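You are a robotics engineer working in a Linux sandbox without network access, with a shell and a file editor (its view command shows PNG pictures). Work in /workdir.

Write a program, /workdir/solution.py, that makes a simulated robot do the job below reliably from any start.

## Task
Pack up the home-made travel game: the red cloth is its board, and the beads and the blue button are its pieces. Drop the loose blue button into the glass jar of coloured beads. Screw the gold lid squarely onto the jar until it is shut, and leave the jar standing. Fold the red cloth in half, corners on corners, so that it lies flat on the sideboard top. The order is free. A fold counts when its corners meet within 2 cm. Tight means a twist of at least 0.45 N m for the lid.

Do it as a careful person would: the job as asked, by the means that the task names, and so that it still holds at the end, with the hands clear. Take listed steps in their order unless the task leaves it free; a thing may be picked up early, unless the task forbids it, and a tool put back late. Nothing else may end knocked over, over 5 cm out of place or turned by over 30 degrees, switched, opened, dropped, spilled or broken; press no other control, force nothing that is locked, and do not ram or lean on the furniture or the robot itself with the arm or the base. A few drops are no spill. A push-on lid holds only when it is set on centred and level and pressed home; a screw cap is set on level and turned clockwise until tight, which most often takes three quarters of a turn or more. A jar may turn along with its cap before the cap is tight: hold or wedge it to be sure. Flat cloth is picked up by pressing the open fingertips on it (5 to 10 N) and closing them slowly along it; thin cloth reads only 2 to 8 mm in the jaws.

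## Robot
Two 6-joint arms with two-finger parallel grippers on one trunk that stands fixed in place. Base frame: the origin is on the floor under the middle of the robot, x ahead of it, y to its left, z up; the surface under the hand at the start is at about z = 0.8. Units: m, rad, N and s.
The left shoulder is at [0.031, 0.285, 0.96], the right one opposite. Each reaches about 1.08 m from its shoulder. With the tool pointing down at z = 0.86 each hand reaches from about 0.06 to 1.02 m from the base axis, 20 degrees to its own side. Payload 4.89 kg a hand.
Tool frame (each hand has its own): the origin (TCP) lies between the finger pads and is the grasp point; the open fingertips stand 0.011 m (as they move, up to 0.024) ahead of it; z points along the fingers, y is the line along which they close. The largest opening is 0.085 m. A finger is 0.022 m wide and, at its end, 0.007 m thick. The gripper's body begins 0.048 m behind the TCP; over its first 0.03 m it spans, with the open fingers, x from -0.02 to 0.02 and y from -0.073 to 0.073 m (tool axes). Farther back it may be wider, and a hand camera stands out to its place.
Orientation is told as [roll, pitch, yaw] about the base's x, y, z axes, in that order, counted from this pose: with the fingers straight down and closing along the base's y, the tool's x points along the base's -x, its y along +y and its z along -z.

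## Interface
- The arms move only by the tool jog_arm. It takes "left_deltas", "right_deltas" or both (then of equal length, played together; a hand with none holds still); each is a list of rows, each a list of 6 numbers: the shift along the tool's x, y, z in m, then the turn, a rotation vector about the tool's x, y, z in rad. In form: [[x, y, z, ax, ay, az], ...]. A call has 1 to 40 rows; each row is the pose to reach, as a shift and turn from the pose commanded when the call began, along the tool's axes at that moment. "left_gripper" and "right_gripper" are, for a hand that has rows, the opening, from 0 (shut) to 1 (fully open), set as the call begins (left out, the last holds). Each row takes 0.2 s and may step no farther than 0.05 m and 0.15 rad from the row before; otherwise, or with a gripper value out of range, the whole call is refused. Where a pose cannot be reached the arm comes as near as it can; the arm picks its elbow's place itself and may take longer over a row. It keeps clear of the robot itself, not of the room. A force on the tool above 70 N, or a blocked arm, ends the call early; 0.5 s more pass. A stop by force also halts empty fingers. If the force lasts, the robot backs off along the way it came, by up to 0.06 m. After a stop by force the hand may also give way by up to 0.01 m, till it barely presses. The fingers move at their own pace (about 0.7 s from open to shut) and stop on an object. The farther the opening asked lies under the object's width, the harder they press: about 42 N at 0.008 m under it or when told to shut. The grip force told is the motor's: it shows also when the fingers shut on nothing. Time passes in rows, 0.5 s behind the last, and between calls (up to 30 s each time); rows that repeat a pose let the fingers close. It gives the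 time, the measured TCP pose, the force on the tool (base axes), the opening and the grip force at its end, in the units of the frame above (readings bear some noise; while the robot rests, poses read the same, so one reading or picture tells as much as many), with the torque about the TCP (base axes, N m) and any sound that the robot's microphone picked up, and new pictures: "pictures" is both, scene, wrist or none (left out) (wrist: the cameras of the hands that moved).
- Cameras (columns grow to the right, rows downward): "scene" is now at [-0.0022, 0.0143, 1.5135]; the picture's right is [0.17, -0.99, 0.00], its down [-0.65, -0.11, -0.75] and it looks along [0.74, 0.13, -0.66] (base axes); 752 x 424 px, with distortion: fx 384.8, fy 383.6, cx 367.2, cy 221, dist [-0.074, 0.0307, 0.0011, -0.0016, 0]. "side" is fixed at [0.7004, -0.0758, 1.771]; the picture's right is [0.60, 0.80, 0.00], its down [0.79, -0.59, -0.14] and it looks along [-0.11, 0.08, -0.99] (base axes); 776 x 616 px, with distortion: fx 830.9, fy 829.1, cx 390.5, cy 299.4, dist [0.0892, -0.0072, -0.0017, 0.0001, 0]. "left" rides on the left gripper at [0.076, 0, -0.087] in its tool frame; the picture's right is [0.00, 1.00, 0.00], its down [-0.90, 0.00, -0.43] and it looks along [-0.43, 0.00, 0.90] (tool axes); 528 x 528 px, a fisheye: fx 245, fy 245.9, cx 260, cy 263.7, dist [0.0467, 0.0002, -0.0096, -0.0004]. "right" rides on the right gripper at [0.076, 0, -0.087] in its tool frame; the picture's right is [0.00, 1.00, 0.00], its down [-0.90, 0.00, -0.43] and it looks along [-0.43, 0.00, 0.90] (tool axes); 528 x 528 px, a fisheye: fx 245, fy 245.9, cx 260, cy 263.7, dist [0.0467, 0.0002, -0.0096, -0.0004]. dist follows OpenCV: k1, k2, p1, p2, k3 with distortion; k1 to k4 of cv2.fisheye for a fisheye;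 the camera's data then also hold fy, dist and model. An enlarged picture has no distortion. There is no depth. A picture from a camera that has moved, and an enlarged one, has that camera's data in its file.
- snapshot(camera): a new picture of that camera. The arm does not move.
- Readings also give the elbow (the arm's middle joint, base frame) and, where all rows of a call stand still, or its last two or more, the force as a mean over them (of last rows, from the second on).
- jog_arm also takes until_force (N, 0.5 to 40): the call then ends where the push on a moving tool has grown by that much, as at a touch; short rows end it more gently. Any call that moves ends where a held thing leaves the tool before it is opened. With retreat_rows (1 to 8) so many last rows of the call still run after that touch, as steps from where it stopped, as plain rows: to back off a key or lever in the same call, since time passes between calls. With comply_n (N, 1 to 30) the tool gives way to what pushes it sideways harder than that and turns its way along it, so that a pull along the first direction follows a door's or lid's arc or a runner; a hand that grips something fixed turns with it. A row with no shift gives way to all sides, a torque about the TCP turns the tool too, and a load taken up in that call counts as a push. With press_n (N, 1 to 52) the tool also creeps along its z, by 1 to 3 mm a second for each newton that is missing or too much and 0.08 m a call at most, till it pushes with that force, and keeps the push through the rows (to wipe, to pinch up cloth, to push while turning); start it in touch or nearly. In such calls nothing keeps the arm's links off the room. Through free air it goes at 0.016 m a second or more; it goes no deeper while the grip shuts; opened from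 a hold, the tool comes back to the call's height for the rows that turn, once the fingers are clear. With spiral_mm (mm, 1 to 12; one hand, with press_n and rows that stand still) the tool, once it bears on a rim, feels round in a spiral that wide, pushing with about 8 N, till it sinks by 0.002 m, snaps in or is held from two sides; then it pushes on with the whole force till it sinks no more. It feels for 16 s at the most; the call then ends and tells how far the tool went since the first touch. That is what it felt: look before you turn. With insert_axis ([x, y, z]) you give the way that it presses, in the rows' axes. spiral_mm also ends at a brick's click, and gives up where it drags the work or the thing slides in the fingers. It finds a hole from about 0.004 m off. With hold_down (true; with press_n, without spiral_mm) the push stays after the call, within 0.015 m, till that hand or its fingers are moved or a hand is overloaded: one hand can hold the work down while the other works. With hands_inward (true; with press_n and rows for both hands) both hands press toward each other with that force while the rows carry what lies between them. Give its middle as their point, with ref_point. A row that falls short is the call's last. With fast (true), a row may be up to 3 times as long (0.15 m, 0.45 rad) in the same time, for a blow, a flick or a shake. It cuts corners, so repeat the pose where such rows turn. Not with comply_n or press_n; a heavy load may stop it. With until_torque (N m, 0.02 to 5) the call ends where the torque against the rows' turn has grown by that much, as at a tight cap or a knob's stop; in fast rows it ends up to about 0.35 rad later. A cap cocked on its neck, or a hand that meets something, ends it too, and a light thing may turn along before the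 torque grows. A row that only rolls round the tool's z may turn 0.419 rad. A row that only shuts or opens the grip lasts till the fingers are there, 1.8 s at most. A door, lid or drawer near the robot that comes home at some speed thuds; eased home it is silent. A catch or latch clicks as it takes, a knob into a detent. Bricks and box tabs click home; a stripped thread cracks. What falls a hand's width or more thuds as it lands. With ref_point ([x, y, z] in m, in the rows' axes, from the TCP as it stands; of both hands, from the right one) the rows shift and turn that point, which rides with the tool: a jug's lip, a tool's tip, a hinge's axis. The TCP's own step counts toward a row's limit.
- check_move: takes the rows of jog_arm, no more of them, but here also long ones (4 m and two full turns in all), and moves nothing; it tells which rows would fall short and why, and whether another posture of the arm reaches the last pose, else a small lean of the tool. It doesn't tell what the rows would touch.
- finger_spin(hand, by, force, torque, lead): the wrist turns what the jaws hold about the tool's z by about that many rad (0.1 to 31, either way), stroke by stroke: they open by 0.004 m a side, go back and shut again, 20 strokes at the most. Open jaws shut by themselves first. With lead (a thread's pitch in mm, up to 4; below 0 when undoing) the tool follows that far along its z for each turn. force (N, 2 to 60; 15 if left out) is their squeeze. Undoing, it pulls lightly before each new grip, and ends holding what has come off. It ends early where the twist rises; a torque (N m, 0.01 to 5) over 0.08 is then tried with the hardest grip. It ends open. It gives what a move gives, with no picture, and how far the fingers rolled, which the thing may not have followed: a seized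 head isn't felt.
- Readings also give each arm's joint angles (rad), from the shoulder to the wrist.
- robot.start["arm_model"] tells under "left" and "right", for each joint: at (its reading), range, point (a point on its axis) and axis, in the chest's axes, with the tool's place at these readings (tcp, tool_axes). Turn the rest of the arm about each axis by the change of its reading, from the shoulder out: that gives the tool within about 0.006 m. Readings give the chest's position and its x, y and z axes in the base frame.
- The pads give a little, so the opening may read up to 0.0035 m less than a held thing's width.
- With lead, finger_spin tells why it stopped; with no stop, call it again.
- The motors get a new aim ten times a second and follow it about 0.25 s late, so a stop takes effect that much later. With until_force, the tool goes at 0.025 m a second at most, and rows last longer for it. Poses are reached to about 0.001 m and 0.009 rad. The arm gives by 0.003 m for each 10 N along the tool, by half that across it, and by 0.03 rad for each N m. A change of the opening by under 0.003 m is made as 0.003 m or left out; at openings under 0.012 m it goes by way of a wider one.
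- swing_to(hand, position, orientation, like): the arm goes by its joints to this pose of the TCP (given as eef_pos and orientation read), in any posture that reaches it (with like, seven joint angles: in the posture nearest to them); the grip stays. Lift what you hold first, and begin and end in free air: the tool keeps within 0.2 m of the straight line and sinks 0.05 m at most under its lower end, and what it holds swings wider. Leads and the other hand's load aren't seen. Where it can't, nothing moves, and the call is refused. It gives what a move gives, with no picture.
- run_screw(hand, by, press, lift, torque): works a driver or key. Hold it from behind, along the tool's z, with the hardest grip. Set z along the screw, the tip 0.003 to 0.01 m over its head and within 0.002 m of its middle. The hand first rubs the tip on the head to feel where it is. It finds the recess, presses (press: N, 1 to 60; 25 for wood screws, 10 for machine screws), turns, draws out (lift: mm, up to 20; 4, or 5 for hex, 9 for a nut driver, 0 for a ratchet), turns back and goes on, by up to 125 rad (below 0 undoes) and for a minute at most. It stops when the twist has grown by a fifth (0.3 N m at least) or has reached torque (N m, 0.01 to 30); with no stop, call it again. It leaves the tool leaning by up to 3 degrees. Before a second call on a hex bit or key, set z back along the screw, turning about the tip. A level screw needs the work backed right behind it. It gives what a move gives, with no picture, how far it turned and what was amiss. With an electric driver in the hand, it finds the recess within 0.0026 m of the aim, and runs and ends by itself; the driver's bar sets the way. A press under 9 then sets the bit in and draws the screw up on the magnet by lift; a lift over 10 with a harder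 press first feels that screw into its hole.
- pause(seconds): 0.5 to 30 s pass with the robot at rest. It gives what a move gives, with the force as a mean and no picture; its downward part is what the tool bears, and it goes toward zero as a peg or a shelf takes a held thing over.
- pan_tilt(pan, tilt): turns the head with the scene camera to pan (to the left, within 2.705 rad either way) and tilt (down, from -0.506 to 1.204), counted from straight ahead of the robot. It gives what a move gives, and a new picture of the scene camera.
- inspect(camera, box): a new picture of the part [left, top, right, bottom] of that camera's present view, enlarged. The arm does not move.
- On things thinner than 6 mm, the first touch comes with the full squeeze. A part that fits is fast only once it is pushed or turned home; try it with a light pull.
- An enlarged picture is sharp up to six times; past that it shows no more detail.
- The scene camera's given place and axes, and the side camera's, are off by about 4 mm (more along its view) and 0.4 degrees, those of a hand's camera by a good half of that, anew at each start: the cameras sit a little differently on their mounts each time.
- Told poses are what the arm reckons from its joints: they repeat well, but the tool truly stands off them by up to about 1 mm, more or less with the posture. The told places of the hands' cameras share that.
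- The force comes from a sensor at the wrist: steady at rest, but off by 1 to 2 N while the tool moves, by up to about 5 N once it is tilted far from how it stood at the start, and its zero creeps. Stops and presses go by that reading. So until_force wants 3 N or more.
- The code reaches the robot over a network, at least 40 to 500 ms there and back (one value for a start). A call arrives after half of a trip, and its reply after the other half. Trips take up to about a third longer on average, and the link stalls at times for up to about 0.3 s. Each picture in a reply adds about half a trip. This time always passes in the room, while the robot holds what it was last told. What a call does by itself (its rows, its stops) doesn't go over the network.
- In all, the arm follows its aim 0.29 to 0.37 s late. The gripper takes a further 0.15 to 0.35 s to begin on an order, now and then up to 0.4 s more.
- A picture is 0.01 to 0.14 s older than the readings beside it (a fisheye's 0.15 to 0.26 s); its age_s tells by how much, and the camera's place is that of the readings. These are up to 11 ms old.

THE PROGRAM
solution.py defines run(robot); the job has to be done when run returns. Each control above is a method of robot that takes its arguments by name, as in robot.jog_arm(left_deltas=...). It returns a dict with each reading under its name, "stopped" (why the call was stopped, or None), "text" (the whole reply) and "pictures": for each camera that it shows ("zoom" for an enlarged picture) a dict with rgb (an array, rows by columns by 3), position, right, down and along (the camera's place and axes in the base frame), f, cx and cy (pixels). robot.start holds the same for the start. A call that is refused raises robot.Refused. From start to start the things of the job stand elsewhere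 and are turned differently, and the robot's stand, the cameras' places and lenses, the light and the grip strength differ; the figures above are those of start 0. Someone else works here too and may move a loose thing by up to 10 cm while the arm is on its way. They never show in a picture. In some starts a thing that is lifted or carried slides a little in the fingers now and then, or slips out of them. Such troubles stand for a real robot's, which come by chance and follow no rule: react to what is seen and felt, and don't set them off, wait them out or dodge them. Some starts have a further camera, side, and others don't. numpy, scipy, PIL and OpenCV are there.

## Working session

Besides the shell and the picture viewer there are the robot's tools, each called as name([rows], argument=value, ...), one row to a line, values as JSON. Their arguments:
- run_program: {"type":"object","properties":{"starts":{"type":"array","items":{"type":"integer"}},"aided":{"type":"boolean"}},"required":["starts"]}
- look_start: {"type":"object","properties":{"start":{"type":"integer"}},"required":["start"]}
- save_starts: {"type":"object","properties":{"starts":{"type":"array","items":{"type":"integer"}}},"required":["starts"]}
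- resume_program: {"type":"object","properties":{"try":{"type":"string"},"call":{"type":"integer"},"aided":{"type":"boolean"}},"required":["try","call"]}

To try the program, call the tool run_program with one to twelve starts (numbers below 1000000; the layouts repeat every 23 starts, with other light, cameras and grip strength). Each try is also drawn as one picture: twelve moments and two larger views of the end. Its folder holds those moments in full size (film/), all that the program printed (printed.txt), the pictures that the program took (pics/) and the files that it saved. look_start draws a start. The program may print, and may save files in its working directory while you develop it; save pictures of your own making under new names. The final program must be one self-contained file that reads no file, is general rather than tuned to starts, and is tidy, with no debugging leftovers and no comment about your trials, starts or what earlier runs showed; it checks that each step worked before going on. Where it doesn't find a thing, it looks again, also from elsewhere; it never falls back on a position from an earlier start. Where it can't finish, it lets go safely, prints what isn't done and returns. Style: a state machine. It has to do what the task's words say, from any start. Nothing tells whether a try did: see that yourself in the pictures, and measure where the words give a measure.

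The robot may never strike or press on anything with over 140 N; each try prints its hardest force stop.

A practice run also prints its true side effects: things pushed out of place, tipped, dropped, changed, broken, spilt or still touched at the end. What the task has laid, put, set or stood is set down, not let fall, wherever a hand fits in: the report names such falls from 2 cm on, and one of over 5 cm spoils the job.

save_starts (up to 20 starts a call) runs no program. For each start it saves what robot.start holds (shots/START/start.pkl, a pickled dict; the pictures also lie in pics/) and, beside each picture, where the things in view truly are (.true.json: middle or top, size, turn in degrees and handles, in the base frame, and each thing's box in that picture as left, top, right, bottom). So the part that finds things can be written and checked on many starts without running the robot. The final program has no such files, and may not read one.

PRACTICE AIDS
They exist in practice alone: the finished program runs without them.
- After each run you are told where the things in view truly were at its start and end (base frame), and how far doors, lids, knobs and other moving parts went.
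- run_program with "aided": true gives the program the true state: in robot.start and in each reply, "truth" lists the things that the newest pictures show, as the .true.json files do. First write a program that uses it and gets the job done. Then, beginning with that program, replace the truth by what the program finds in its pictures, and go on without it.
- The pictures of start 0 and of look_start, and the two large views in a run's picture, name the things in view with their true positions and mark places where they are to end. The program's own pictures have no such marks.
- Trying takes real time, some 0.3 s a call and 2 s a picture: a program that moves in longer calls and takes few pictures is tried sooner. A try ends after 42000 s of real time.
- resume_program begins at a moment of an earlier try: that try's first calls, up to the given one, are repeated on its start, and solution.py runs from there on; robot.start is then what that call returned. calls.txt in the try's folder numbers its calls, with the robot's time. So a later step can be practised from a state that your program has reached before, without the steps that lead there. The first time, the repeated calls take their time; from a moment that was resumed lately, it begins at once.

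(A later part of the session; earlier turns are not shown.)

run_program(starts=[0,17,5], aided=true)

```text
start 0: the program ran to its end; ended at 908 s after 405 calls; force stops 0; side effects: none; picture: runs/013_start0/film.png
truly, at the start (base frame, m): button middle [0.713, -0.184, 0.802], turned -161.0 degrees; bead jar middle [0.814, 0.03, 0.854], turned -67.0 degrees; red patch middle [0.62, -0.02, 0.8], its own corners [[0.489, -0.096, 0.8], [0.739, -0.114, 0.8], [0.751, 0.056, 0.8], [0.501, 0.073, 0.8]], 100% lying open; sideboard top top [0.67, 0.15, 0.8], turned -90.0 degrees; press dial middle [0.461, 0.29, 0.85], turned to 0.0 degrees (shut 0.0, open 270.0); press power key middle [0.468, 0.355, 0.832], slid to -0.0 (shut 0.0, open 0.002); press platen middle [0.637, 0.57, 1.048], turned to 55.0 degrees (shut 0.0, open 55.0); heat press middle [0.623, 0.485, 0.867], turned -90.0 degrees; heart pattern middle [0.535, -0.38, 0.8], its own corners [[0.425, -0.235, 0.8], [0.435, -0.532, 0.8], [0.645, -0.525, 0.8], [0.635, -0.228, 0.8]], 100% lying open; lid middle [0.82, 0.13, 0.807], turned -90.0 degrees
truly, at the end (base frame, m): button middle [0.824, 0.054, 0.836], turned 115.0 degrees; bead jar middle [0.815, 0.031, 0.854], turned -62.0 degrees; red patch middle [0.62, -0.02, 0.8], its own corners [[0.489, -0.096, 0.8], [0.739, -0.114, 0.8], [0.751, 0.056, 0.8], [0.501, 0.073, 0.8]], 100% lying open; sideboard top top [0.67, 0.15, 0.8], turned -90.0 degrees; press dial middle [0.461, 0.29, 0.85], turned to 0.0 degrees (shut 0.0, open 270.0); press power key middle [0.468, 0.355, 0.832], slid to -0.0 (shut 0.0, open 0.002); heart pattern middle [0.535, -0.38, 0.8], its own corners [[0.425, -0.235, 0.8], [0.435, -0.532, 0.8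], [0.645, -0.525, 0.8], [0.635, -0.228, 0.8]], 100% lying open; heat press middle [0.623, 0.485, 0.867], turned -90.0 degrees; press platen middle [0.637, 0.57, 1.048], turned to 55.0 degrees (shut 0.0, open 55.0)
truly, parts that move: press dial turns from 0 (shut) to 270 (open) degrees: 0 at the start, 0 to 0 on the way, 0 at the end; press power key slides from 0 (shut) to 2 (open) mm: -0 at the start, -0 to -0 on the way, -0 at the end; press platen turns from 0 (shut) to 55 (open) degrees: 55 at the start, 55 to 55 on the way, 55 at the end; small buttons drawer slides from 0 (shut) to 90 (open) mm: 0 at the start, 0 to 0 on the way, 0 at the end; small stones drawer slides from 0 (shut) to 90 (open) mm: 0 at the start, 0 to 0 on the way, 0 at the end; small thread drawer slides from 0 (shut) to 90 (open) mm: 0 at the start, 0 to 0 on the way, 0 at the end; small spares drawer slides from 0 (shut) to 90 (open) mm: 0 at the start, 0 to 0 on the way, 0 at the end; top sideboard drawer slides from 0 (shut) to 408 (open) mm: 0 at the start, 0 to 0 on the way, 0 at the end
    the lid does not sit squarely in the fingers
    the lid does not sit squarely in the fingers
    the lid does not sit squarely in the fingers
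    the lid does not sit squarely in the fingers
    the lid does not sit squarely in the fingers
    the lid does not sit squarely in the fingers
    the cloth does not lie open
    the cloth does not lie open
    the cloth does not lie open
    the cloth does not lie open
    the cloth does not lie open
    the cloth does not lie open
NOT done: the lid is screwed shut
NOT done: the cloth is folded

start 17: the program ran to its end; ended at 494 s after 286 calls; force stops 0; side effects: none; picture: runs/013_start17/film.png
truly, at the start (base frame, m): button middle [0.868, -0.268, 0.802], turned 147.0 degrees; bead jar middle [0.805, -0.052, 0.854], turned -174.0 degrees; red patch middle [0.62, -0.02, 0.8], its own corners [[0.489, -0.096, 0.8], [0.739, -0.114, 0.8], [0.751, 0.056, 0.8], [0.501, 0.074, 0.8]], 100% lying open; sideboard top top [0.67, 0.15, 0.8], turned -90.0 degrees; press dial middle [0.461, 0.29, 0.85], turned to 0.0 degrees (shut 0.0, open 270.0); heart pattern middle [0.535, -0.38, 0.8], its own corners [[0.425, -0.235, 0.8], [0.435, -0.532, 0.8], [0.645, -0.525, 0.8], [0.635, -0.228, 0.8]], 100% lying open; press power key middle [0.468, 0.355, 0.832], slid to -0.0 (shut 0.0, open 0.002); press platen middle [0.637, 0.57, 1.048], turned to 55.0 degrees (shut 0.0, open 55.0); small buttons drawer middle [0.851, -0.359, 0.885], slid to 0.0 (shut 0.0, open 0.09); pen pot middle [0.86, -0.18, 0.849], turned -90.0 degrees
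truly, at the end (base frame, m): button middle [0.824, -0.059, 0.835], turned 129.0 degrees; bead jar middle [0.806, -0.051, 0.854], turned -174.0 degrees; red patch middle [0.62, -0.02, 0.8], its own corners [[0.489, -0.096, 0.8], [0.739, -0.114, 0.8], [0.751, 0.056, 0.8], [0.501, 0.074, 0.8]], 100% lying open; sideboard top top [0.67, 0.15, 0.8], turned -90.0 degrees; press dial middle [0.461, 0.29, 0.85], turned to 0.0 degrees (shut 0.0, open 270.0); press power key middle [0.468, 0.355, 0.832], slid to -0.0 (shut 0.0, open 0.002); heart pattern middle [0.535, -0.38, 0.8], its own corners [[0.425, -0.235, 0.8], [0.435, -0.532, 0.8], [0.645, -0.525, 0.8], [0.635, -0.228, 0.8]], 100% lying open; heat press middle [0.622, 0.485, 0.867], turned -90.0 degrees; press platen middle [0.637, 0.57, 1.048], turned to 55.0 degrees (shut 0.0, open 55.0)
truly, parts that move: press dial turns from 0 (shut) to 270 (open) degrees: 0 at the start, 0 to 0 on the way, 0 at the end; press power key slides from 0 (shut) to 2 (open) mm: -0 at the start, -0 to -0 on the way, -0 at the end; press platen turns from 0 (shut) to 55 (open) degrees: 55 at the start, 55 to 55 on the way, 55 at the end; small buttons drawer slides from 0 (shut) to 90 (open) mm: 0 at the start, 0 to 0 on the way, 0 at the end; small stones drawer slides from 0 (shut) to 90 (open) mm: 0 at the start, 0 to 0 on the way, 0 at the end; small thread drawer slides from 0 (shut) to 90 (open) mm: 0 at the start, 0 to 0 on the way, 0 at the end; small spares drawer slides from 0 (shut) to 90 (open) mm: 0 at the start, 0 to 0 on the way, 0 at the end; top sideboard drawer slides from 0 (shut) to 408 (open) mm: 0 at the start, 0 to 0 on the way, 0 at the end
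    the button is not to be seen where it was
    a move was stopped: stopped in row 24 (right hand): the held thing left the tool; the commanded pose is now the measured one
    a move was stopped: stopped in row 6 (left hand): the held thing left the tool; the commanded pose is now the measured one
    twist 0.69 N m, drawn down by 1.5 mm
    the cloth does not lie open
    the cloth does not lie open
    the cloth does not lie open
    the cloth does not lie open
    the cloth does not lie open
    the cloth does not lie open
NOT done: the cloth is folded

start 5: the program ran to its end; ended at 1194 s after 594 calls; force stops 0; side effects: none; picture: runs/013_start5/film.png
truly, at the start (base frame, m): button middle [0.83, -0.186, 0.802], turned 92.0 degrees; bead jar middle [1.002, 0.183, 0.854], turned -95.0 degrees; red patch middle [0.72, -0.02, 0.8], its own corners [[0.589, -0.096, 0.8], [0.839, -0.114, 0.8], [0.851, 0.056, 0.8], [0.601, 0.074, 0.8]], 100% lying open; sideboard top top [0.77, 0.15, 0.8], turned -90.0 degrees; press dial middle [0.561, 0.29, 0.85], turned to 0.0 degrees (shut 0.0, open 270.0); press power key middle [0.568, 0.355, 0.832], slid to -0.0 (shut 0.0, open 0.002); heart pattern middle [0.635, -0.38, 0.8], its own corners [[0.525, -0.235, 0.8], [0.535, -0.532, 0.8], [0.745, -0.525, 0.8], [0.735, -0.228, 0.8]], 100% lying open; press platen middle [0.737, 0.57, 1.048], turned to 55.0 degrees (shut 0.0, open 55.0); heat press middle [0.722, 0.485, 0.867], turned -90.0 degrees
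truly, at the end (base frame, m): button middle [0.637, 0.102, 0.802], turned -51.0 degrees; bead jar middle [0.992, 0.183, 0.854], turned -87.0 degrees; red patch middle [0.72, -0.02, 0.8], its own corners [[0.59, -0.096, 0.8], [0.839, -0.114, 0.8], [0.851, 0.056, 0.8], [0.601, 0.073, 0.8]], 100% lying open; sideboard top top [0.77, 0.15, 0.8], turned -90.0 degrees; press dial middle [0.561, 0.29, 0.85], turned to 0.0 degrees (shut 0.0, open 270.0); press power key middle [0.568, 0.355, 0.832], slid to -0.0 (shut 0.0, open 0.002); heart pattern middle [0.635, -0.38, 0.8], its own corners [[0.525, -0.235, 0.8], [0.535, -0.532, 0.8], [0.745, -0.525, 0.8], [0.735, -0.228, 0.8]], 100% lying open
truly, parts that move: press dial turns from 0 (shut) to 270 (open) degrees: 0 at the start, 0 to 0 on the way, 0 at the end; press power key slides from 0 (shut) to 2 (open) mm: -0 at the start, -0 to -0 on the way, -0 at the end; press platen turns from 0 (shut) to 55 (open) degrees: 55 at the start, 55 to 55 on the way, 55 at the end; small buttons drawer slides from 0 (shut) to 90 (open) mm: 0 at the start, 0 to 0 on the way, 0 at the end; small stones drawer slides from 0 (shut) to 90 (open) mm: 0 at the start, 0 to 0 on the way, 0 at the end; small thread drawer slides from 0 (shut) to 90 (open) mm: 0 at the start, 0 to 0 on the way, 0 at the end; small spares drawer slides from 0 (shut) to 90 (open) mm: 0 at the start, 0 to 0 on the way, 0 at the end; top sideboard drawer slides from 0 (shut) to 408 (open) mm: 0 at the start, 0 to 0 on the way, 0 at the end
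    a move was stopped: stopped in row 7 (left hand): the held thing left the tool; the commanded pose is now the measured one
    a move was stopped: stopped in row 10 (left hand): the held thing left the tool; the commanded pose is now the measured one
    a move was stopped: stopped in row 25 (right hand): the held thing left the tool; the commanded pose is now the measured one
    the jaws read 0.0 mm, which is not the button
    the jaws read 0.0 mm, which is not the button
    the jaws read 0.0 mm, which is not the button
    the jaws read 0.0 mm, which is not the button
    the jaws read 0.0 mm, which is not the button
    the lid does not sit squarely in the fingers
    the lid does not sit squarely in the fingers
    the lid does not sit squarely in the fingers
    the lid does not sit squarely in the fingers
    the lid does not sit squarely in the fingers
    the lid does not sit squarely in the fingers
    the cloth does not lie open
    the cloth does not lie open
    the cloth does not lie open
    the cloth does not lie open
    the cloth does not lie open
    the cloth does not lie open
NOT done: the button is in the jar
NOT done: the lid is screwed shut
NOT done: the cloth is folded
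```

```bash
cd /workdir && cat src/a_body.py src/b_eyes.py
```

```text
"""Pack up the travel game: button into the jar, lid screwed shut, cloth folded in half.

The jar is carried to a free spot beside the cloth, where one hand can hold it while the
other screws the lid on and where it is out of the way of the fold. Then it goes back.
Everything is found with the hands' cameras. Lengths are in m, angles in rad.
"""
from itertools import product
from typing import NamedTuple

import cv2
import numpy as np
from scipy.spatial.transform import Rotation

TABLE = 0.8
CRUISE = 1.0            # a TCP this high passes over all loose things
UP = np.array([0.0, 0.0, 1.0])
FINGERS_DOWN = np.diag([-1.0, 1.0, -1.0])
SIDE = {"left": 1, "right": -1}
HOLDER, TURNER = "right", "left"
WIDE = 0.085            # the largest opening


class Setback(Exception):
    """A step did not have the result that it should have."""


# ---------------------------------------------------------------- the things

class Round(NamedTuple):
    """How a round thing looks: a disc with a side, or a thin ring (side 0)."""
    colour: str
    contrast: float
    radius: float
    top: float
    side: float


class Grip(NamedTuple):
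    """How a thing is gripped from above, and the room that it takes."""
    opening: float      # before the grip
    widths: tuple       # what the jaws read when they hold it
    height: float       # of the grip's middle over the table
    tips: float         # of the fingertips over the table
    pitches: tuple      # leans of the tool that will do, the best one first
    radius: float
    top: float


LOOKS = {
    "jar": Round("gold", 0.03, 0.0295, 0.092, 0.0),
    "lid": Round("gold", 0.10, 0.0305, 0.015, 0.015),
    "button": Round("blue", 0.18, 0.011, 0.004, 0.004),
    "pen pot": Round("dark", 0.12, 0.039, 0.095, 0.0),
}
SHUT_JAR = LOOKS["lid"]._replace(top=0.112, side=0.02)
GRIPS = {
    "jar": Grip(WIDE, (0.051, 0.064), 0.104, 0.093, (0.2, 0.35, 0.0, 0.5, 0.65), 0.036, 0.112),
    "lid": Grip(WIDE, (0.058, 0.064), 0.009, 0.003, (0.0, 0.15, 0.3, 0.45), 0.0305, 0.015),
    "button": Grip(0.036, (0.018, 0.024), 0.002, 0.001, (0.0, 0.12, -0.12), 0.011, 0.004),
}
DRAWER_BOX = (0.13, 0.206, 0.129)
CONTROL_BOX = (0.16, 0.14, 0.085)
CLOTH_AREA = 0.25 * 0.17


# ---------------------------------------------------------------- poses and room

def rotation(vector):
    return cv2.Rodrigues(np.asarray(vector, float))[0]


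def unit(vector):
    return vector / (np.linalg.norm(vector) + 1e-12)


def heading(angle):
    return np.array([np.cos(angle), np.sin(angle)])


def wrapped(angle):
    return (angle + np.pi) % (2 * np.pi) - np.pi


def over(xy, height):
    return np.array([xy[0], xy[1], TABLE + height])


def shoulder(hand):
    return np.array([0.06, 0.42 * SIDE[hand], 0.96])


def bearing(hand, place):
    """The twist of the tool over a place that leaves the wrist the most play either way."""
    x, y = place[:2] - shoulder(hand)[:2]
    return np.arctan2(y, x) + 0.2 * SIDE[hand]


def tip_reach(opening):
    """How far the fingertips stand ahead of the TCP."""
    return np.interp(opening, [0.022, 0.04, 0.06, 0.085], [0.0238, 0.0221, 0.0187, 0.011])


class Pose(NamedTuple):
    """A tool pose: fingers down, twisted about the vertical, then leant by a rotation vector."""
    tcp: np.ndarray
    twist: float
    lean: np.ndarray = np.zeros(3)

    @property
    def axes(self):
        return rotation(self.lean) @ rotation(self.twist * UP) @ FINGERS_DOWN

    def pitched(self, pitch, toward):
        return self._replace(lean=pitch * np.array([np.sin(toward), -np.cos(toward), 0.0]))

    def shifted(self, xy):
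        return self._replace(tcp=self.tcp + [xy[0], xy[1], 0.0])

    def raised(self, height):
        return self._replace(tcp=self.tcp + height * UP)

    def backed(self, distance):
        return self._replace(tcp=self.tcp - distance * self.axes[:, 2])

    def overhead(self):
        """Drawn back along the fingers as far as the cruising height."""
        rise = max(0.0, CRUISE - self.tcp[2])
        back = self.backed(rise)
        return back.raised(self.tcp[2] + rise - back.tcp[2])

    def toward(self, other, share):
        return Pose(*(a + (b - a) * share for a, b in zip(self, other)))


def grip_pose(grip, xy, twist, pitch):
    """The pose in which the shut fingers hold a thing that stands at xy."""
    beyond = (grip.height - grip.tips - 0.011 * abs(np.sin(pitch))) / np.cos(pitch)
    pose = Pose(over(xy, grip.height), twist).pitched(pitch, twist)
    return pose.backed(tip_reach(np.mean(grip.widths)) - beyond)


def holding_pose(xy):
    """The pose that holds the jar from the side, with the camera on top and the wrist raised."""
    pitch = np.radians(76)
    x, y = xy - shoulder(HOLDER)[:2]
    toward = np.arctan2(y, x) + np.arccos(min(1, (0.127 + 0.2423 * np.sin(pitch)) / np.hypot(x, y)))
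    return Pose(over(xy - 0.008 * heading(toward), 0.036), toward - np.pi).pitched(pitch, toward)


def hand_outline(opening):
    """Points on the hand's edges in the tool frame: finger, links, body, plug and camera."""
    half, tip, spread = opening / 2, tip_reach(opening), opening / WIDE
    finger = [(0.011, half, tip), (0.011, half + 0.007, tip), (0.011, half + 0.014, tip - 0.007),
              (0.011, half + 0.014, tip - 0.04), (0.014, half + 0.033, tip - 0.047),
              (0.019, 0.067, -0.066 - 0.02 * spread), (0.019, 0.067, -0.08 - 0.02 * spread),
              (0.02, 0.035, -0.095), (0.02, 0.035, -0.15), (0.038, 0.012, -0.15), (0.036, 0.012, -0.095),
              (0.02, 0.02, -0.065), (0.02, half + 0.012, tip - 0.042)]
    plug = [(-0.036, 0.015, -0.086), (-0.053, 0.015, -0.086), (-0.053, 0.015, -0.123)]
    camera = [(0.038, 0.006, -0.125), (0.064, 0.013, -0.096), (0.087, 0.013, -0.085),
              (0.098, 0.013, -0.108), (0.075, 0.013, -0.119)]
    edges = [edge for line in (finger, np.multiply(finger, [-1, 1, 1]), plug, camera) for edge in zip(line, line[1:])]
    points = np.vstack([np.linspace(a, b, 2 + int(np.linalg.norm(np.subtract(a, b)) / 0.007)) for a, b in edges])
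    return np.vstack([points, points * [1, -1, 1]])


def arm_line(hand, pose):
    """Points along the middle of the forearm and the wrist; None if the pose is out of reach."""
    upper, fore, side, base = 0.425, 0.392, SIDE[hand], shoulder(hand)
    along = pose.axes[:, 2]
    wrist = pose.tcp - 0.2423 * along
    x, y, _ = wrist - base
    ahead = np.r_[heading(np.arctan2(y, x) + side * np.arcsin(0.127 / max(np.hypot(x, y), 0.13))), 0]
    inward = side * np.cross(ahead, UP)
    knuckle = wrist - 0.1 * unit(side * np.cross(inward, along))
    cuff = knuckle - 0.127 * inward
    span = np.linalg.norm(cuff - base)
    if not 0.2 < span < upper + fore - 0.01 or abs(pose.twist - bearing(hand, wrist)) > 2.8:
        return None
    rise = (np.arcsin((cuff[2] - base[2]) / span)
            + np.arccos((upper ** 2 + span ** 2 - fore ** 2) / (2 * upper * span)))
    elbow = base + upper * (np.cos(rise) * ahead + np.sin(rise) * UP)
    return np.vstack([np.linspace(elbow, cuff, 12), knuckle, wrist])


class Solid(NamedTuple):
    """Something that stands on the table: a rectangle, grown by a radius, up to a height."""
    xy: np.ndarray
    half: tuple
    radius: float
    top: float


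def gap(points, solids):
    """The least distance between some points and some solids."""
    least = 1.0
    for solid in solids:
        aside = np.hypot(*np.maximum(abs(points[:, :2] - solid.xy) - solid.half, 0).T) - solid.radius
        above = points[:, 2] - TABLE - solid.top
        least = min(least, np.hypot(np.maximum(aside, 0), np.maximum(above, 0)).min())
    return least


def room(hand, poses, outline, solids):
    """The least clearance of hand and arm in some poses; 0 or less if they touch or can't reach."""
    least = 1.0
    for pose in poses:
        arm = arm_line(hand, pose)
        if arm is None or least <= 0:
            return -1.0
        least = min(least, gap(arm, solids) - 0.055, gap(pose.tcp + outline @ pose.axes.T, solids))
    return least


def way_in(pose):
    """Poses on the way down to a pose from the cruising height."""
    return [pose.toward(pose.overhead(), share) for share in (0, 0.15, 0.3, 0.6, 1)]


def standing_outline(grip, xy):
    """Points on the surface of a thing that stands at xy."""
    return np.array([over(xy + grip.radius * heading(angle), height)
                     for angle in np.arange(16) * np.pi / 8 for height in (0, grip.top)])


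# ---------------------------------------------------------------- seeing

class View:
    """A picture as maps of colour, balanced on the white top, that can be read at points in space."""

    def __init__(self, picture, tool_axes=None, opening=WIDE):
        self.picture, self.tool_axes, self.opening = picture, tool_axes, opening
        self.eye = np.array(picture["position"], float)
        self.axes = np.array([picture["right"], picture["down"], picture["along"]], float)
        rgb = picture["rgb"].astype(np.float32)
        grey = rgb.mean(2)
        bright = rgb[grey >= np.percentile(grey, 80)]
        unclipped = bright[bright.max(1) < 250]
        red, green, blue = cv2.split(rgb / (np.median(unclipped if len(unclipped) > 500 else bright, 0) + 1))
        total = red + green + blue + 0.15
        self.maps = {"gold": (np.minimum(red, green) - blue) / total,
                     "red": (red - np.maximum(green, blue)) / total,
                     "blue": (blue - red) / total,
                     "dark": -np.log(total / 3.15)}

    def remount(self, error):
        """Move the camera by a shift and a turn, given in its own axes."""
        self.eye = self.eye + self.axes.T @ error[:3]
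        self.axes = rotation(error[3:]).T @ self.axes
        return self

    def pixels(self, rays):
        camera = self.picture
        k = camera["dist"]
        x, y, z = np.moveaxis(rays @ self.axes.T, -1, 0)
        aside = np.hypot(x, y) + 1e-9
        angle = np.minimum(np.arctan2(aside, z), 1.1)
        if camera["model"] == "fisheye":
            spread = angle * np.polyval([*k[::-1], 1], angle ** 2)
        else:
            spread = np.tan(angle) * np.polyval([k[4], k[1], k[0], 1], np.tan(angle) ** 2)
        column = camera["cx"] + camera["f"] * spread * x / aside
        row = camera["cy"] + camera["fy"] * spread * y / aside
        rows, columns = camera["rgb"].shape[:2]
        inside = (angle < 1.06) & (column > 1) & (row > 1) & (column < columns - 2) & (row < rows - 2)
        return column.astype(np.float32), row.astype(np.float32), inside

    def past_fingers(self, rays):
        if self.tool_axes is None:
            return True
        x, y, z = np.moveaxis(rays @ self.tool_axes, -1, 0)
        inward = np.maximum(-x, 1e-6)
        level = 0.062 * z / inward - 0.087
        between = 0.09 * abs(y) / inward < self.opening / 2 - 0.005
        return (level > tip_reach(self.opening) + 0.005) | (between & (level > -0.035))

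    def sample(self, colour, points):
        """The colour's strength at a 2-D array of points, and which of them are in sight."""
        rays = points - self.eye
        column, row, inside = self.pixels(rays)
        return cv2.remap(self.maps[colour], column, row, cv2.INTER_LINEAR), inside & self.past_fingers(rays)

    def weight(self, points):
        """Near views count for more; this is 1 at half a metre."""
        return (0.25 / np.sum((points - self.eye) ** 2, -1)) ** 2


def plane(area, margin, step, height):
    """A level grid of points over an area (its least and its greatest xy) and a margin of cells."""
    low, high = area[0] - np.multiply(margin, step), area[1] + np.multiply(margin, step)
    x, y = np.meshgrid(np.arange(low[0], high[0], step), np.arange(low[1], high[1], step), indexing="ij")
    return np.dstack([x, y, np.full_like(x, TABLE + height)])


def peak(scores, points, least):
    best = np.unravel_index(scores.argmax(), scores.shape)
    return points[best][:2] if scores[best] >= least else None


def find_round(views, look, area):
    """Where in the area most of a round thing's outline shows, or None."""
    step = 0.002
    margin = int((look.radius + 0.008) / step) + 1

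    def at(grid, radius, angle=0.0):
        i, j = margin + np.rint(radius * heading(angle) / step).astype(int)
        return grid[i:i + grid.shape[0] - 2 * margin, j:j + grid.shape[1] - 2 * margin]

    points = plane(area, margin, step, look.top)
    votes = voters = 0
    for view in views:
        top, seen = view.sample(look.colour, points)
        around = np.minimum(top, view.sample(look.colour, points - look.side * UP)[0])
        weights = (seen * view.weight(points) / 24).astype(np.float32)
        for angle in np.arange(24) * np.pi / 12:
            if look.side:
                contrast = at(top, look.radius - 0.005, angle) - at(around, look.radius + 0.005, angle)
            else:
                beside = np.maximum(at(top, look.radius - 0.007, angle), at(top, look.radius + 0.007, angle))
                contrast = at(top, look.radius, angle) - beside
            votes = votes + at(weights, look.radius, angle) * np.clip(contrast / look.contrast, 0, 1)
            voters = voters + at(weights, look.radius, angle)
    scores = votes / np.maximum(voters, np.maximum(1, 0.7 * views[-1].weight(at(points, 0))))
    return peak(scores + 0.05 * cv2.GaussianBlur(scores, (0, 0), 2), at(points, 0), 0.5)


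def fit_round(view, look, xy):
    """Fit a round thing's outline near xy: its place, and the share of the outline that fits."""
    normals = heading(np.arange(60) * np.pi / 30).T
    model = np.c_[normals, np.ones(len(normals))]
    for span in (0.008, 0.006, 0.005):
        across = np.linspace(-span, span, 41)
        height = TABLE + look.top - look.side * (normals @ (view.eye[:2] - xy) > look.radius)
        spokes = xy + normals[:, None] * (look.radius + across)[:, None]
        profile, seen = view.sample(look.colour, np.dstack([spokes, np.outer(height, np.ones(41))]))
        inner, outer = profile[:, :4].mean(1), profile[:, -4:].mean(1)
        edge = -np.gradient(profile, axis=1) if look.side else profile - np.maximum(inner, outer)[:, None]
        usable = seen.all(1) & ((inner - outer if look.side else edge.max(1)) > 0.6 * look.contrast)
        edge = np.maximum(edge - 0.3 * edge.max(1, keepdims=True), 0) + 1e-9
        offsets = edge @ across / edge.sum(1)
        weights = 1.0 * usable
        for tolerance in (0.004, 0.002, 0.001, 0.001):
            change = np.linalg.solve((model.T * weights) @ model + np.diag([0.1, 0.1, 3]),
                                     (model.T * weights) @ offsets)
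            misses = offsets - model @ change
            weights = usable / (1 + (misses / tolerance) ** 2) ** 2
        xy = xy + change[:2]
    right_size = abs(change[2]) < 0.001 + 0.007 * np.linalg.norm(over(xy, look.top) - view.eye)
    return xy, right_size * np.mean(usable & (abs(misses) < 0.0012))


def mount_errors(sightings):
    """How each hand's camera sits off its told pose, from (hand, view, look, xy) that should agree."""
    things = sorted({look for _, _, look, _ in sightings})
    model = np.zeros((len(sightings), 2, 12 + 2 * len(things)))
    for rows, (hand, view, look, xy) in zip(model, sightings):
        ray = over(xy, look.top) - view.eye
        onto_level = np.c_[np.eye(2), -ray[:2] / ray[2]]
        camera, thing = 6 * list(SIDE).index(hand), 12 + 2 * things.index(look)
        rows[:, camera:camera + 6] = -onto_level @ np.vstack([view.axes, np.cross(view.axes, ray)]).T
        rows[:, thing:thing + 2] = np.eye(2)
    model = model.reshape(-1, model.shape[2])
    places = np.ravel([xy for *_, xy in sightings])
    spread = np.r_[np.tile(np.repeat([0.0025, 0.004], 3), 2), np.full(2 * len(things), 100.0)]
    weights = np.ones(len(places))
    for tolerance in (0.004, 0.002, 0.001, 0.001):
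        unknowns = np.linalg.solve((model.T * weights) @ model + np.diag((0.0005 / spread) ** 2),
                                   (model.T * weights) @ places)
        weights = 1 / (1 + ((places - model @ unknowns) / tolerance) ** 2)
    return dict(zip(SIDE, unknowns[:12].reshape(2, 6)))


def mosaic(views, colour, points, treat=lambda values: values):
    """The weighted mean of what some views show at a grid of points."""
    total = weights = 0
    for view in views:
        values, seen = view.sample(colour, points)
        weight = seen * view.weight(points)
        total, weights = total + weight * treat(values), weights + weight
    return total / np.maximum(weights, 0.01)


def straight_edges(views, points, axis):
    """How clearly the views show an edge across the grid's x (axis 0) or y (axis 1)."""
    along, across = ((13, 1), (1, 11)) if axis == 0 else ((1, 13), (11, 1))

    def edges(values):
        slope = abs(cv2.blur(np.gradient(cv2.GaussianBlur(values, (0, 0), 0.8), axis=axis), along))
        slope = slope / (slope + 0.02)
        return slope - cv2.blur(slope, across)

    return mosaic(views, "dark", points, edges)


def find_drawer_box(views, area):
    """The middle of the drawer box, by the edges of its foot and its top."""
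    step = 0.0025
    nx, ny = np.rint(np.array(DRAWER_BOX[:2]) / 2 / step).astype(int)
    scores = 0
    for height in (0, DRAWER_BOX[2]):
        points = plane(area, (nx, ny), step, height)
        ends = cv2.blur(straight_edges(views, points, 0), (2 * ny, 1))[:, ny:-ny]
        flanks = cv2.blur(straight_edges(views, points, 1), (1, 2 * nx))[nx:-nx]
        edges = [ends[:-2 * nx], ends[2 * nx:], flanks[:, :-2 * ny], flanks[:, 2 * ny:]]
        scores = scores + np.mean(np.minimum(edges, 0.2), 0) / 2
    return peak(scores, points[nx:-nx, ny:-ny], 0.06)


def find_control_box(views, area):
    """The middle of the heat press's control box, by its blue top."""
    step = 0.005
    nx, ny = np.rint(np.array(CONTROL_BOX[:2]) / step).astype(int)
    points = plane(area, 0, step, CONTROL_BOX[2])
    blue = mosaic(views, "blue", points, lambda values: values > 0.06)
    blue = cv2.morphologyEx(blue, cv2.MORPH_CLOSE, np.ones((nx // 2, 1)))
    foot = mosaic(views, "blue", points - CONTROL_BOX[2] * UP, lambda values: values > 0.06)
    block = np.minimum(blue, cv2.morphologyEx(foot, cv2.MORPH_CLOSE, np.ones((nx * 3 // 4, 1))))
    return peak(cv2.blur(block, (ny, nx)), points, 0.5)


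def find_back_edge(views, area):
    """The x of the sideboard's back edge."""
    points = plane(area, 0, 0.0025, 0)
    found = peak(np.median(straight_edges(views, points, 0), 1), points[:, 0], 0.1)
    return None if found is None else found[0]


class Cloth(NamedTuple):
    near: dict          # the corners nearer the robot, by the hand on their side
    far: dict
    area: float

    @property
    def middle(self):
        return np.mean([*self.near.values(), *self.far.values()], 0)

    @property
    def along(self):
        """The direction from the near edge to the far one."""
        return unit(sum(self.far[hand] - self.near[hand] for hand in SIDE))

    def outward(self, hand):
        return SIDE[hand] * np.array([-self.along[1], self.along[0]])


def find_cloth(views, area, step=0.001):
    """The largest patch of the cloth's red in the area, or None."""
    points = plane(area, 0, step, 0.001)
    red = mosaic(views, "red", points)
    mask = cv2.morphologyEx((red > 0.11).astype(np.uint8), cv2.MORPH_OPEN, np.ones((3, 3)))
    count, labels, stats, _ = cv2.connectedComponentsWithStats(mask)
    areas = stats[:, cv2.CC_STAT_AREA] * step ** 2
    patches = [i for i in range(1, count)
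               if 0.2 < areas[i] / CLOTH_AREA < 1.4 and np.median(red[labels == i]) > 0.295]
    if not patches:
        return None
    patch = max(patches, key=lambda i: areas[i])
    cells = points[labels == patch][:, :2]
    turn = wrapped(4 * np.radians(cv2.minAreaRect(cells.astype(np.float32) * 1000)[2])) / 4
    near, far = ({hand: cells[np.argmax(cells @ heading(turn + side * diagonal))] for hand, side in SIDE.items()}
                 for diagonal in (0.75 * np.pi, 0.25 * np.pi))
    return Cloth(near, far, areas[patch])


# ---------------------------------------------------------------- moving

class Arms:
    """The robot's controls in terms of poses in the base frame."""

    def __init__(self, robot):
        self.robot = robot
        self.reading = robot.start
        self.mounts = {hand: np.zeros(6) for hand in SIDE}

    def pose(self, hand):
        tcp = np.array(self.reading[hand + "_eef_pos"], float)
        turn = Rotation.from_euler("xyz", self.reading[hand + "_orientation"]).as_matrix()
        lean = unit(np.cross(UP, turn[:, 2])) * np.arccos(min(1.0, turn[2, 2]))
        level = rotation(-lean) @ turn
        easy = bearing(hand, tcp)
        return Pose(tcp, easy + wrapped(np.arctan2(level[1, 0], level[0, 0]) - easy), lean)

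    def width(self, hand):
        return self.reading[hand + "_width"]

    def twisting(self, hand):
        """The torque that resists turning the hand clockwise, seen from above."""
        return self.reading[hand + "_ft_torque"][2]

    def look(self, hand):
        picture = self.robot.snapshot(camera=hand)["pictures"][hand]
        return View(picture, self.pose(hand).axes, self.width(hand)).remount(self.mounts[hand])

    def jog(self, rows, opening=None, **options):
        """One jog_arm call with rows for each hand named; gives the reason if it was stopped."""
        for hand in rows:
            options[hand + "_deltas"] = np.asarray(rows[hand], float).tolist()
            if opening is not None:
                options[hand + "_gripper"] = float(min(1.0, opening / WIDE))
        try:
            self.reading = self.robot.jog_arm(**options)
        except self.robot.Refused as refusal:
            raise Setback(f"a move was refused: {refusal}") from refusal
        return self.reading["stopped"]

    def stay(self, hands, rows=1, **options):
        return self.jog({hand: np.zeros((rows, 6)) for hand in hands}, **options)

    def follow(self, ways, step=0.04, rest=0, **options):
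        """Take each hand named through its list of poses; gives the reason if it was stopped."""
        track = [{hand: self.pose(hand) for hand in ways}]
        for poses in zip(*ways.values()):
            start, goal = track[-1], dict(zip(ways, poses))
            count = 1 + int(max(max(np.linalg.norm(b.tcp - a.tcp) / step,
                                    (np.linalg.norm(b.lean - a.lean) + abs(b.twist - a.twist)) / 0.135)
                                for a, b in zip(start.values(), poses)))
            track += [{hand: start[hand].toward(goal[hand], (i + 1) / count) for hand in ways}
                      for i in range(count)]
        track += track[-1:] * rest
        for first in range(1, len(track), 40):
            rows = {}
            for hand in ways:
                here = self.pose(hand)
                rows[hand] = [np.r_[here.axes.T @ (poses[hand].tcp - here.tcp),
                                    Rotation.from_matrix(here.axes.T @ poses[hand].axes).as_rotvec()]
                              for poses in track[first:first + 40]]
            if self.jog(rows, **options):
                break
        return self.reading["stopped"]

    def move(self, ways, **options):
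        """Like follow, for ways on which nothing should be met."""
        stopped = self.follow(ways, **options)
        if stopped:
            raise Setback(f"a move was stopped: {stopped}")
        for hand, way in ways.items():
            if np.linalg.norm(self.pose(hand).tcp - way[-1].tcp) > 0.006:
                raise Setback(f"the {hand} hand fell short of its goal")

    def travel(self, goals, opening=None):
        """Up to the cruising height, across, and down to the goals, to rest there."""
        ways = {hand: [self.pose(hand).overhead(), goal.overhead(), goal] for hand, goal in goals.items()}
        self.move(ways, opening=opening, rest=1)

    def lower_to_touch(self, hand, depth, force=4):
        """Go straight down by the depth at most; tells whether something was met."""
        return bool(self.follow({hand: [self.pose(hand).raised(-depth)]}, step=0.0025, until_force=force))

    def park(self, *hands):
        goals = {hand: Pose(np.array([0.33, 0.28 * SIDE[hand], 1.1]), 0.0) for hand in hands}
        goals = {hand: goal for hand, goal in goals.items()
                 if np.linalg.norm(self.pose(hand).tcp - goal.tcp) > 0.01}
        if goals:
            self.travel(goals)
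```

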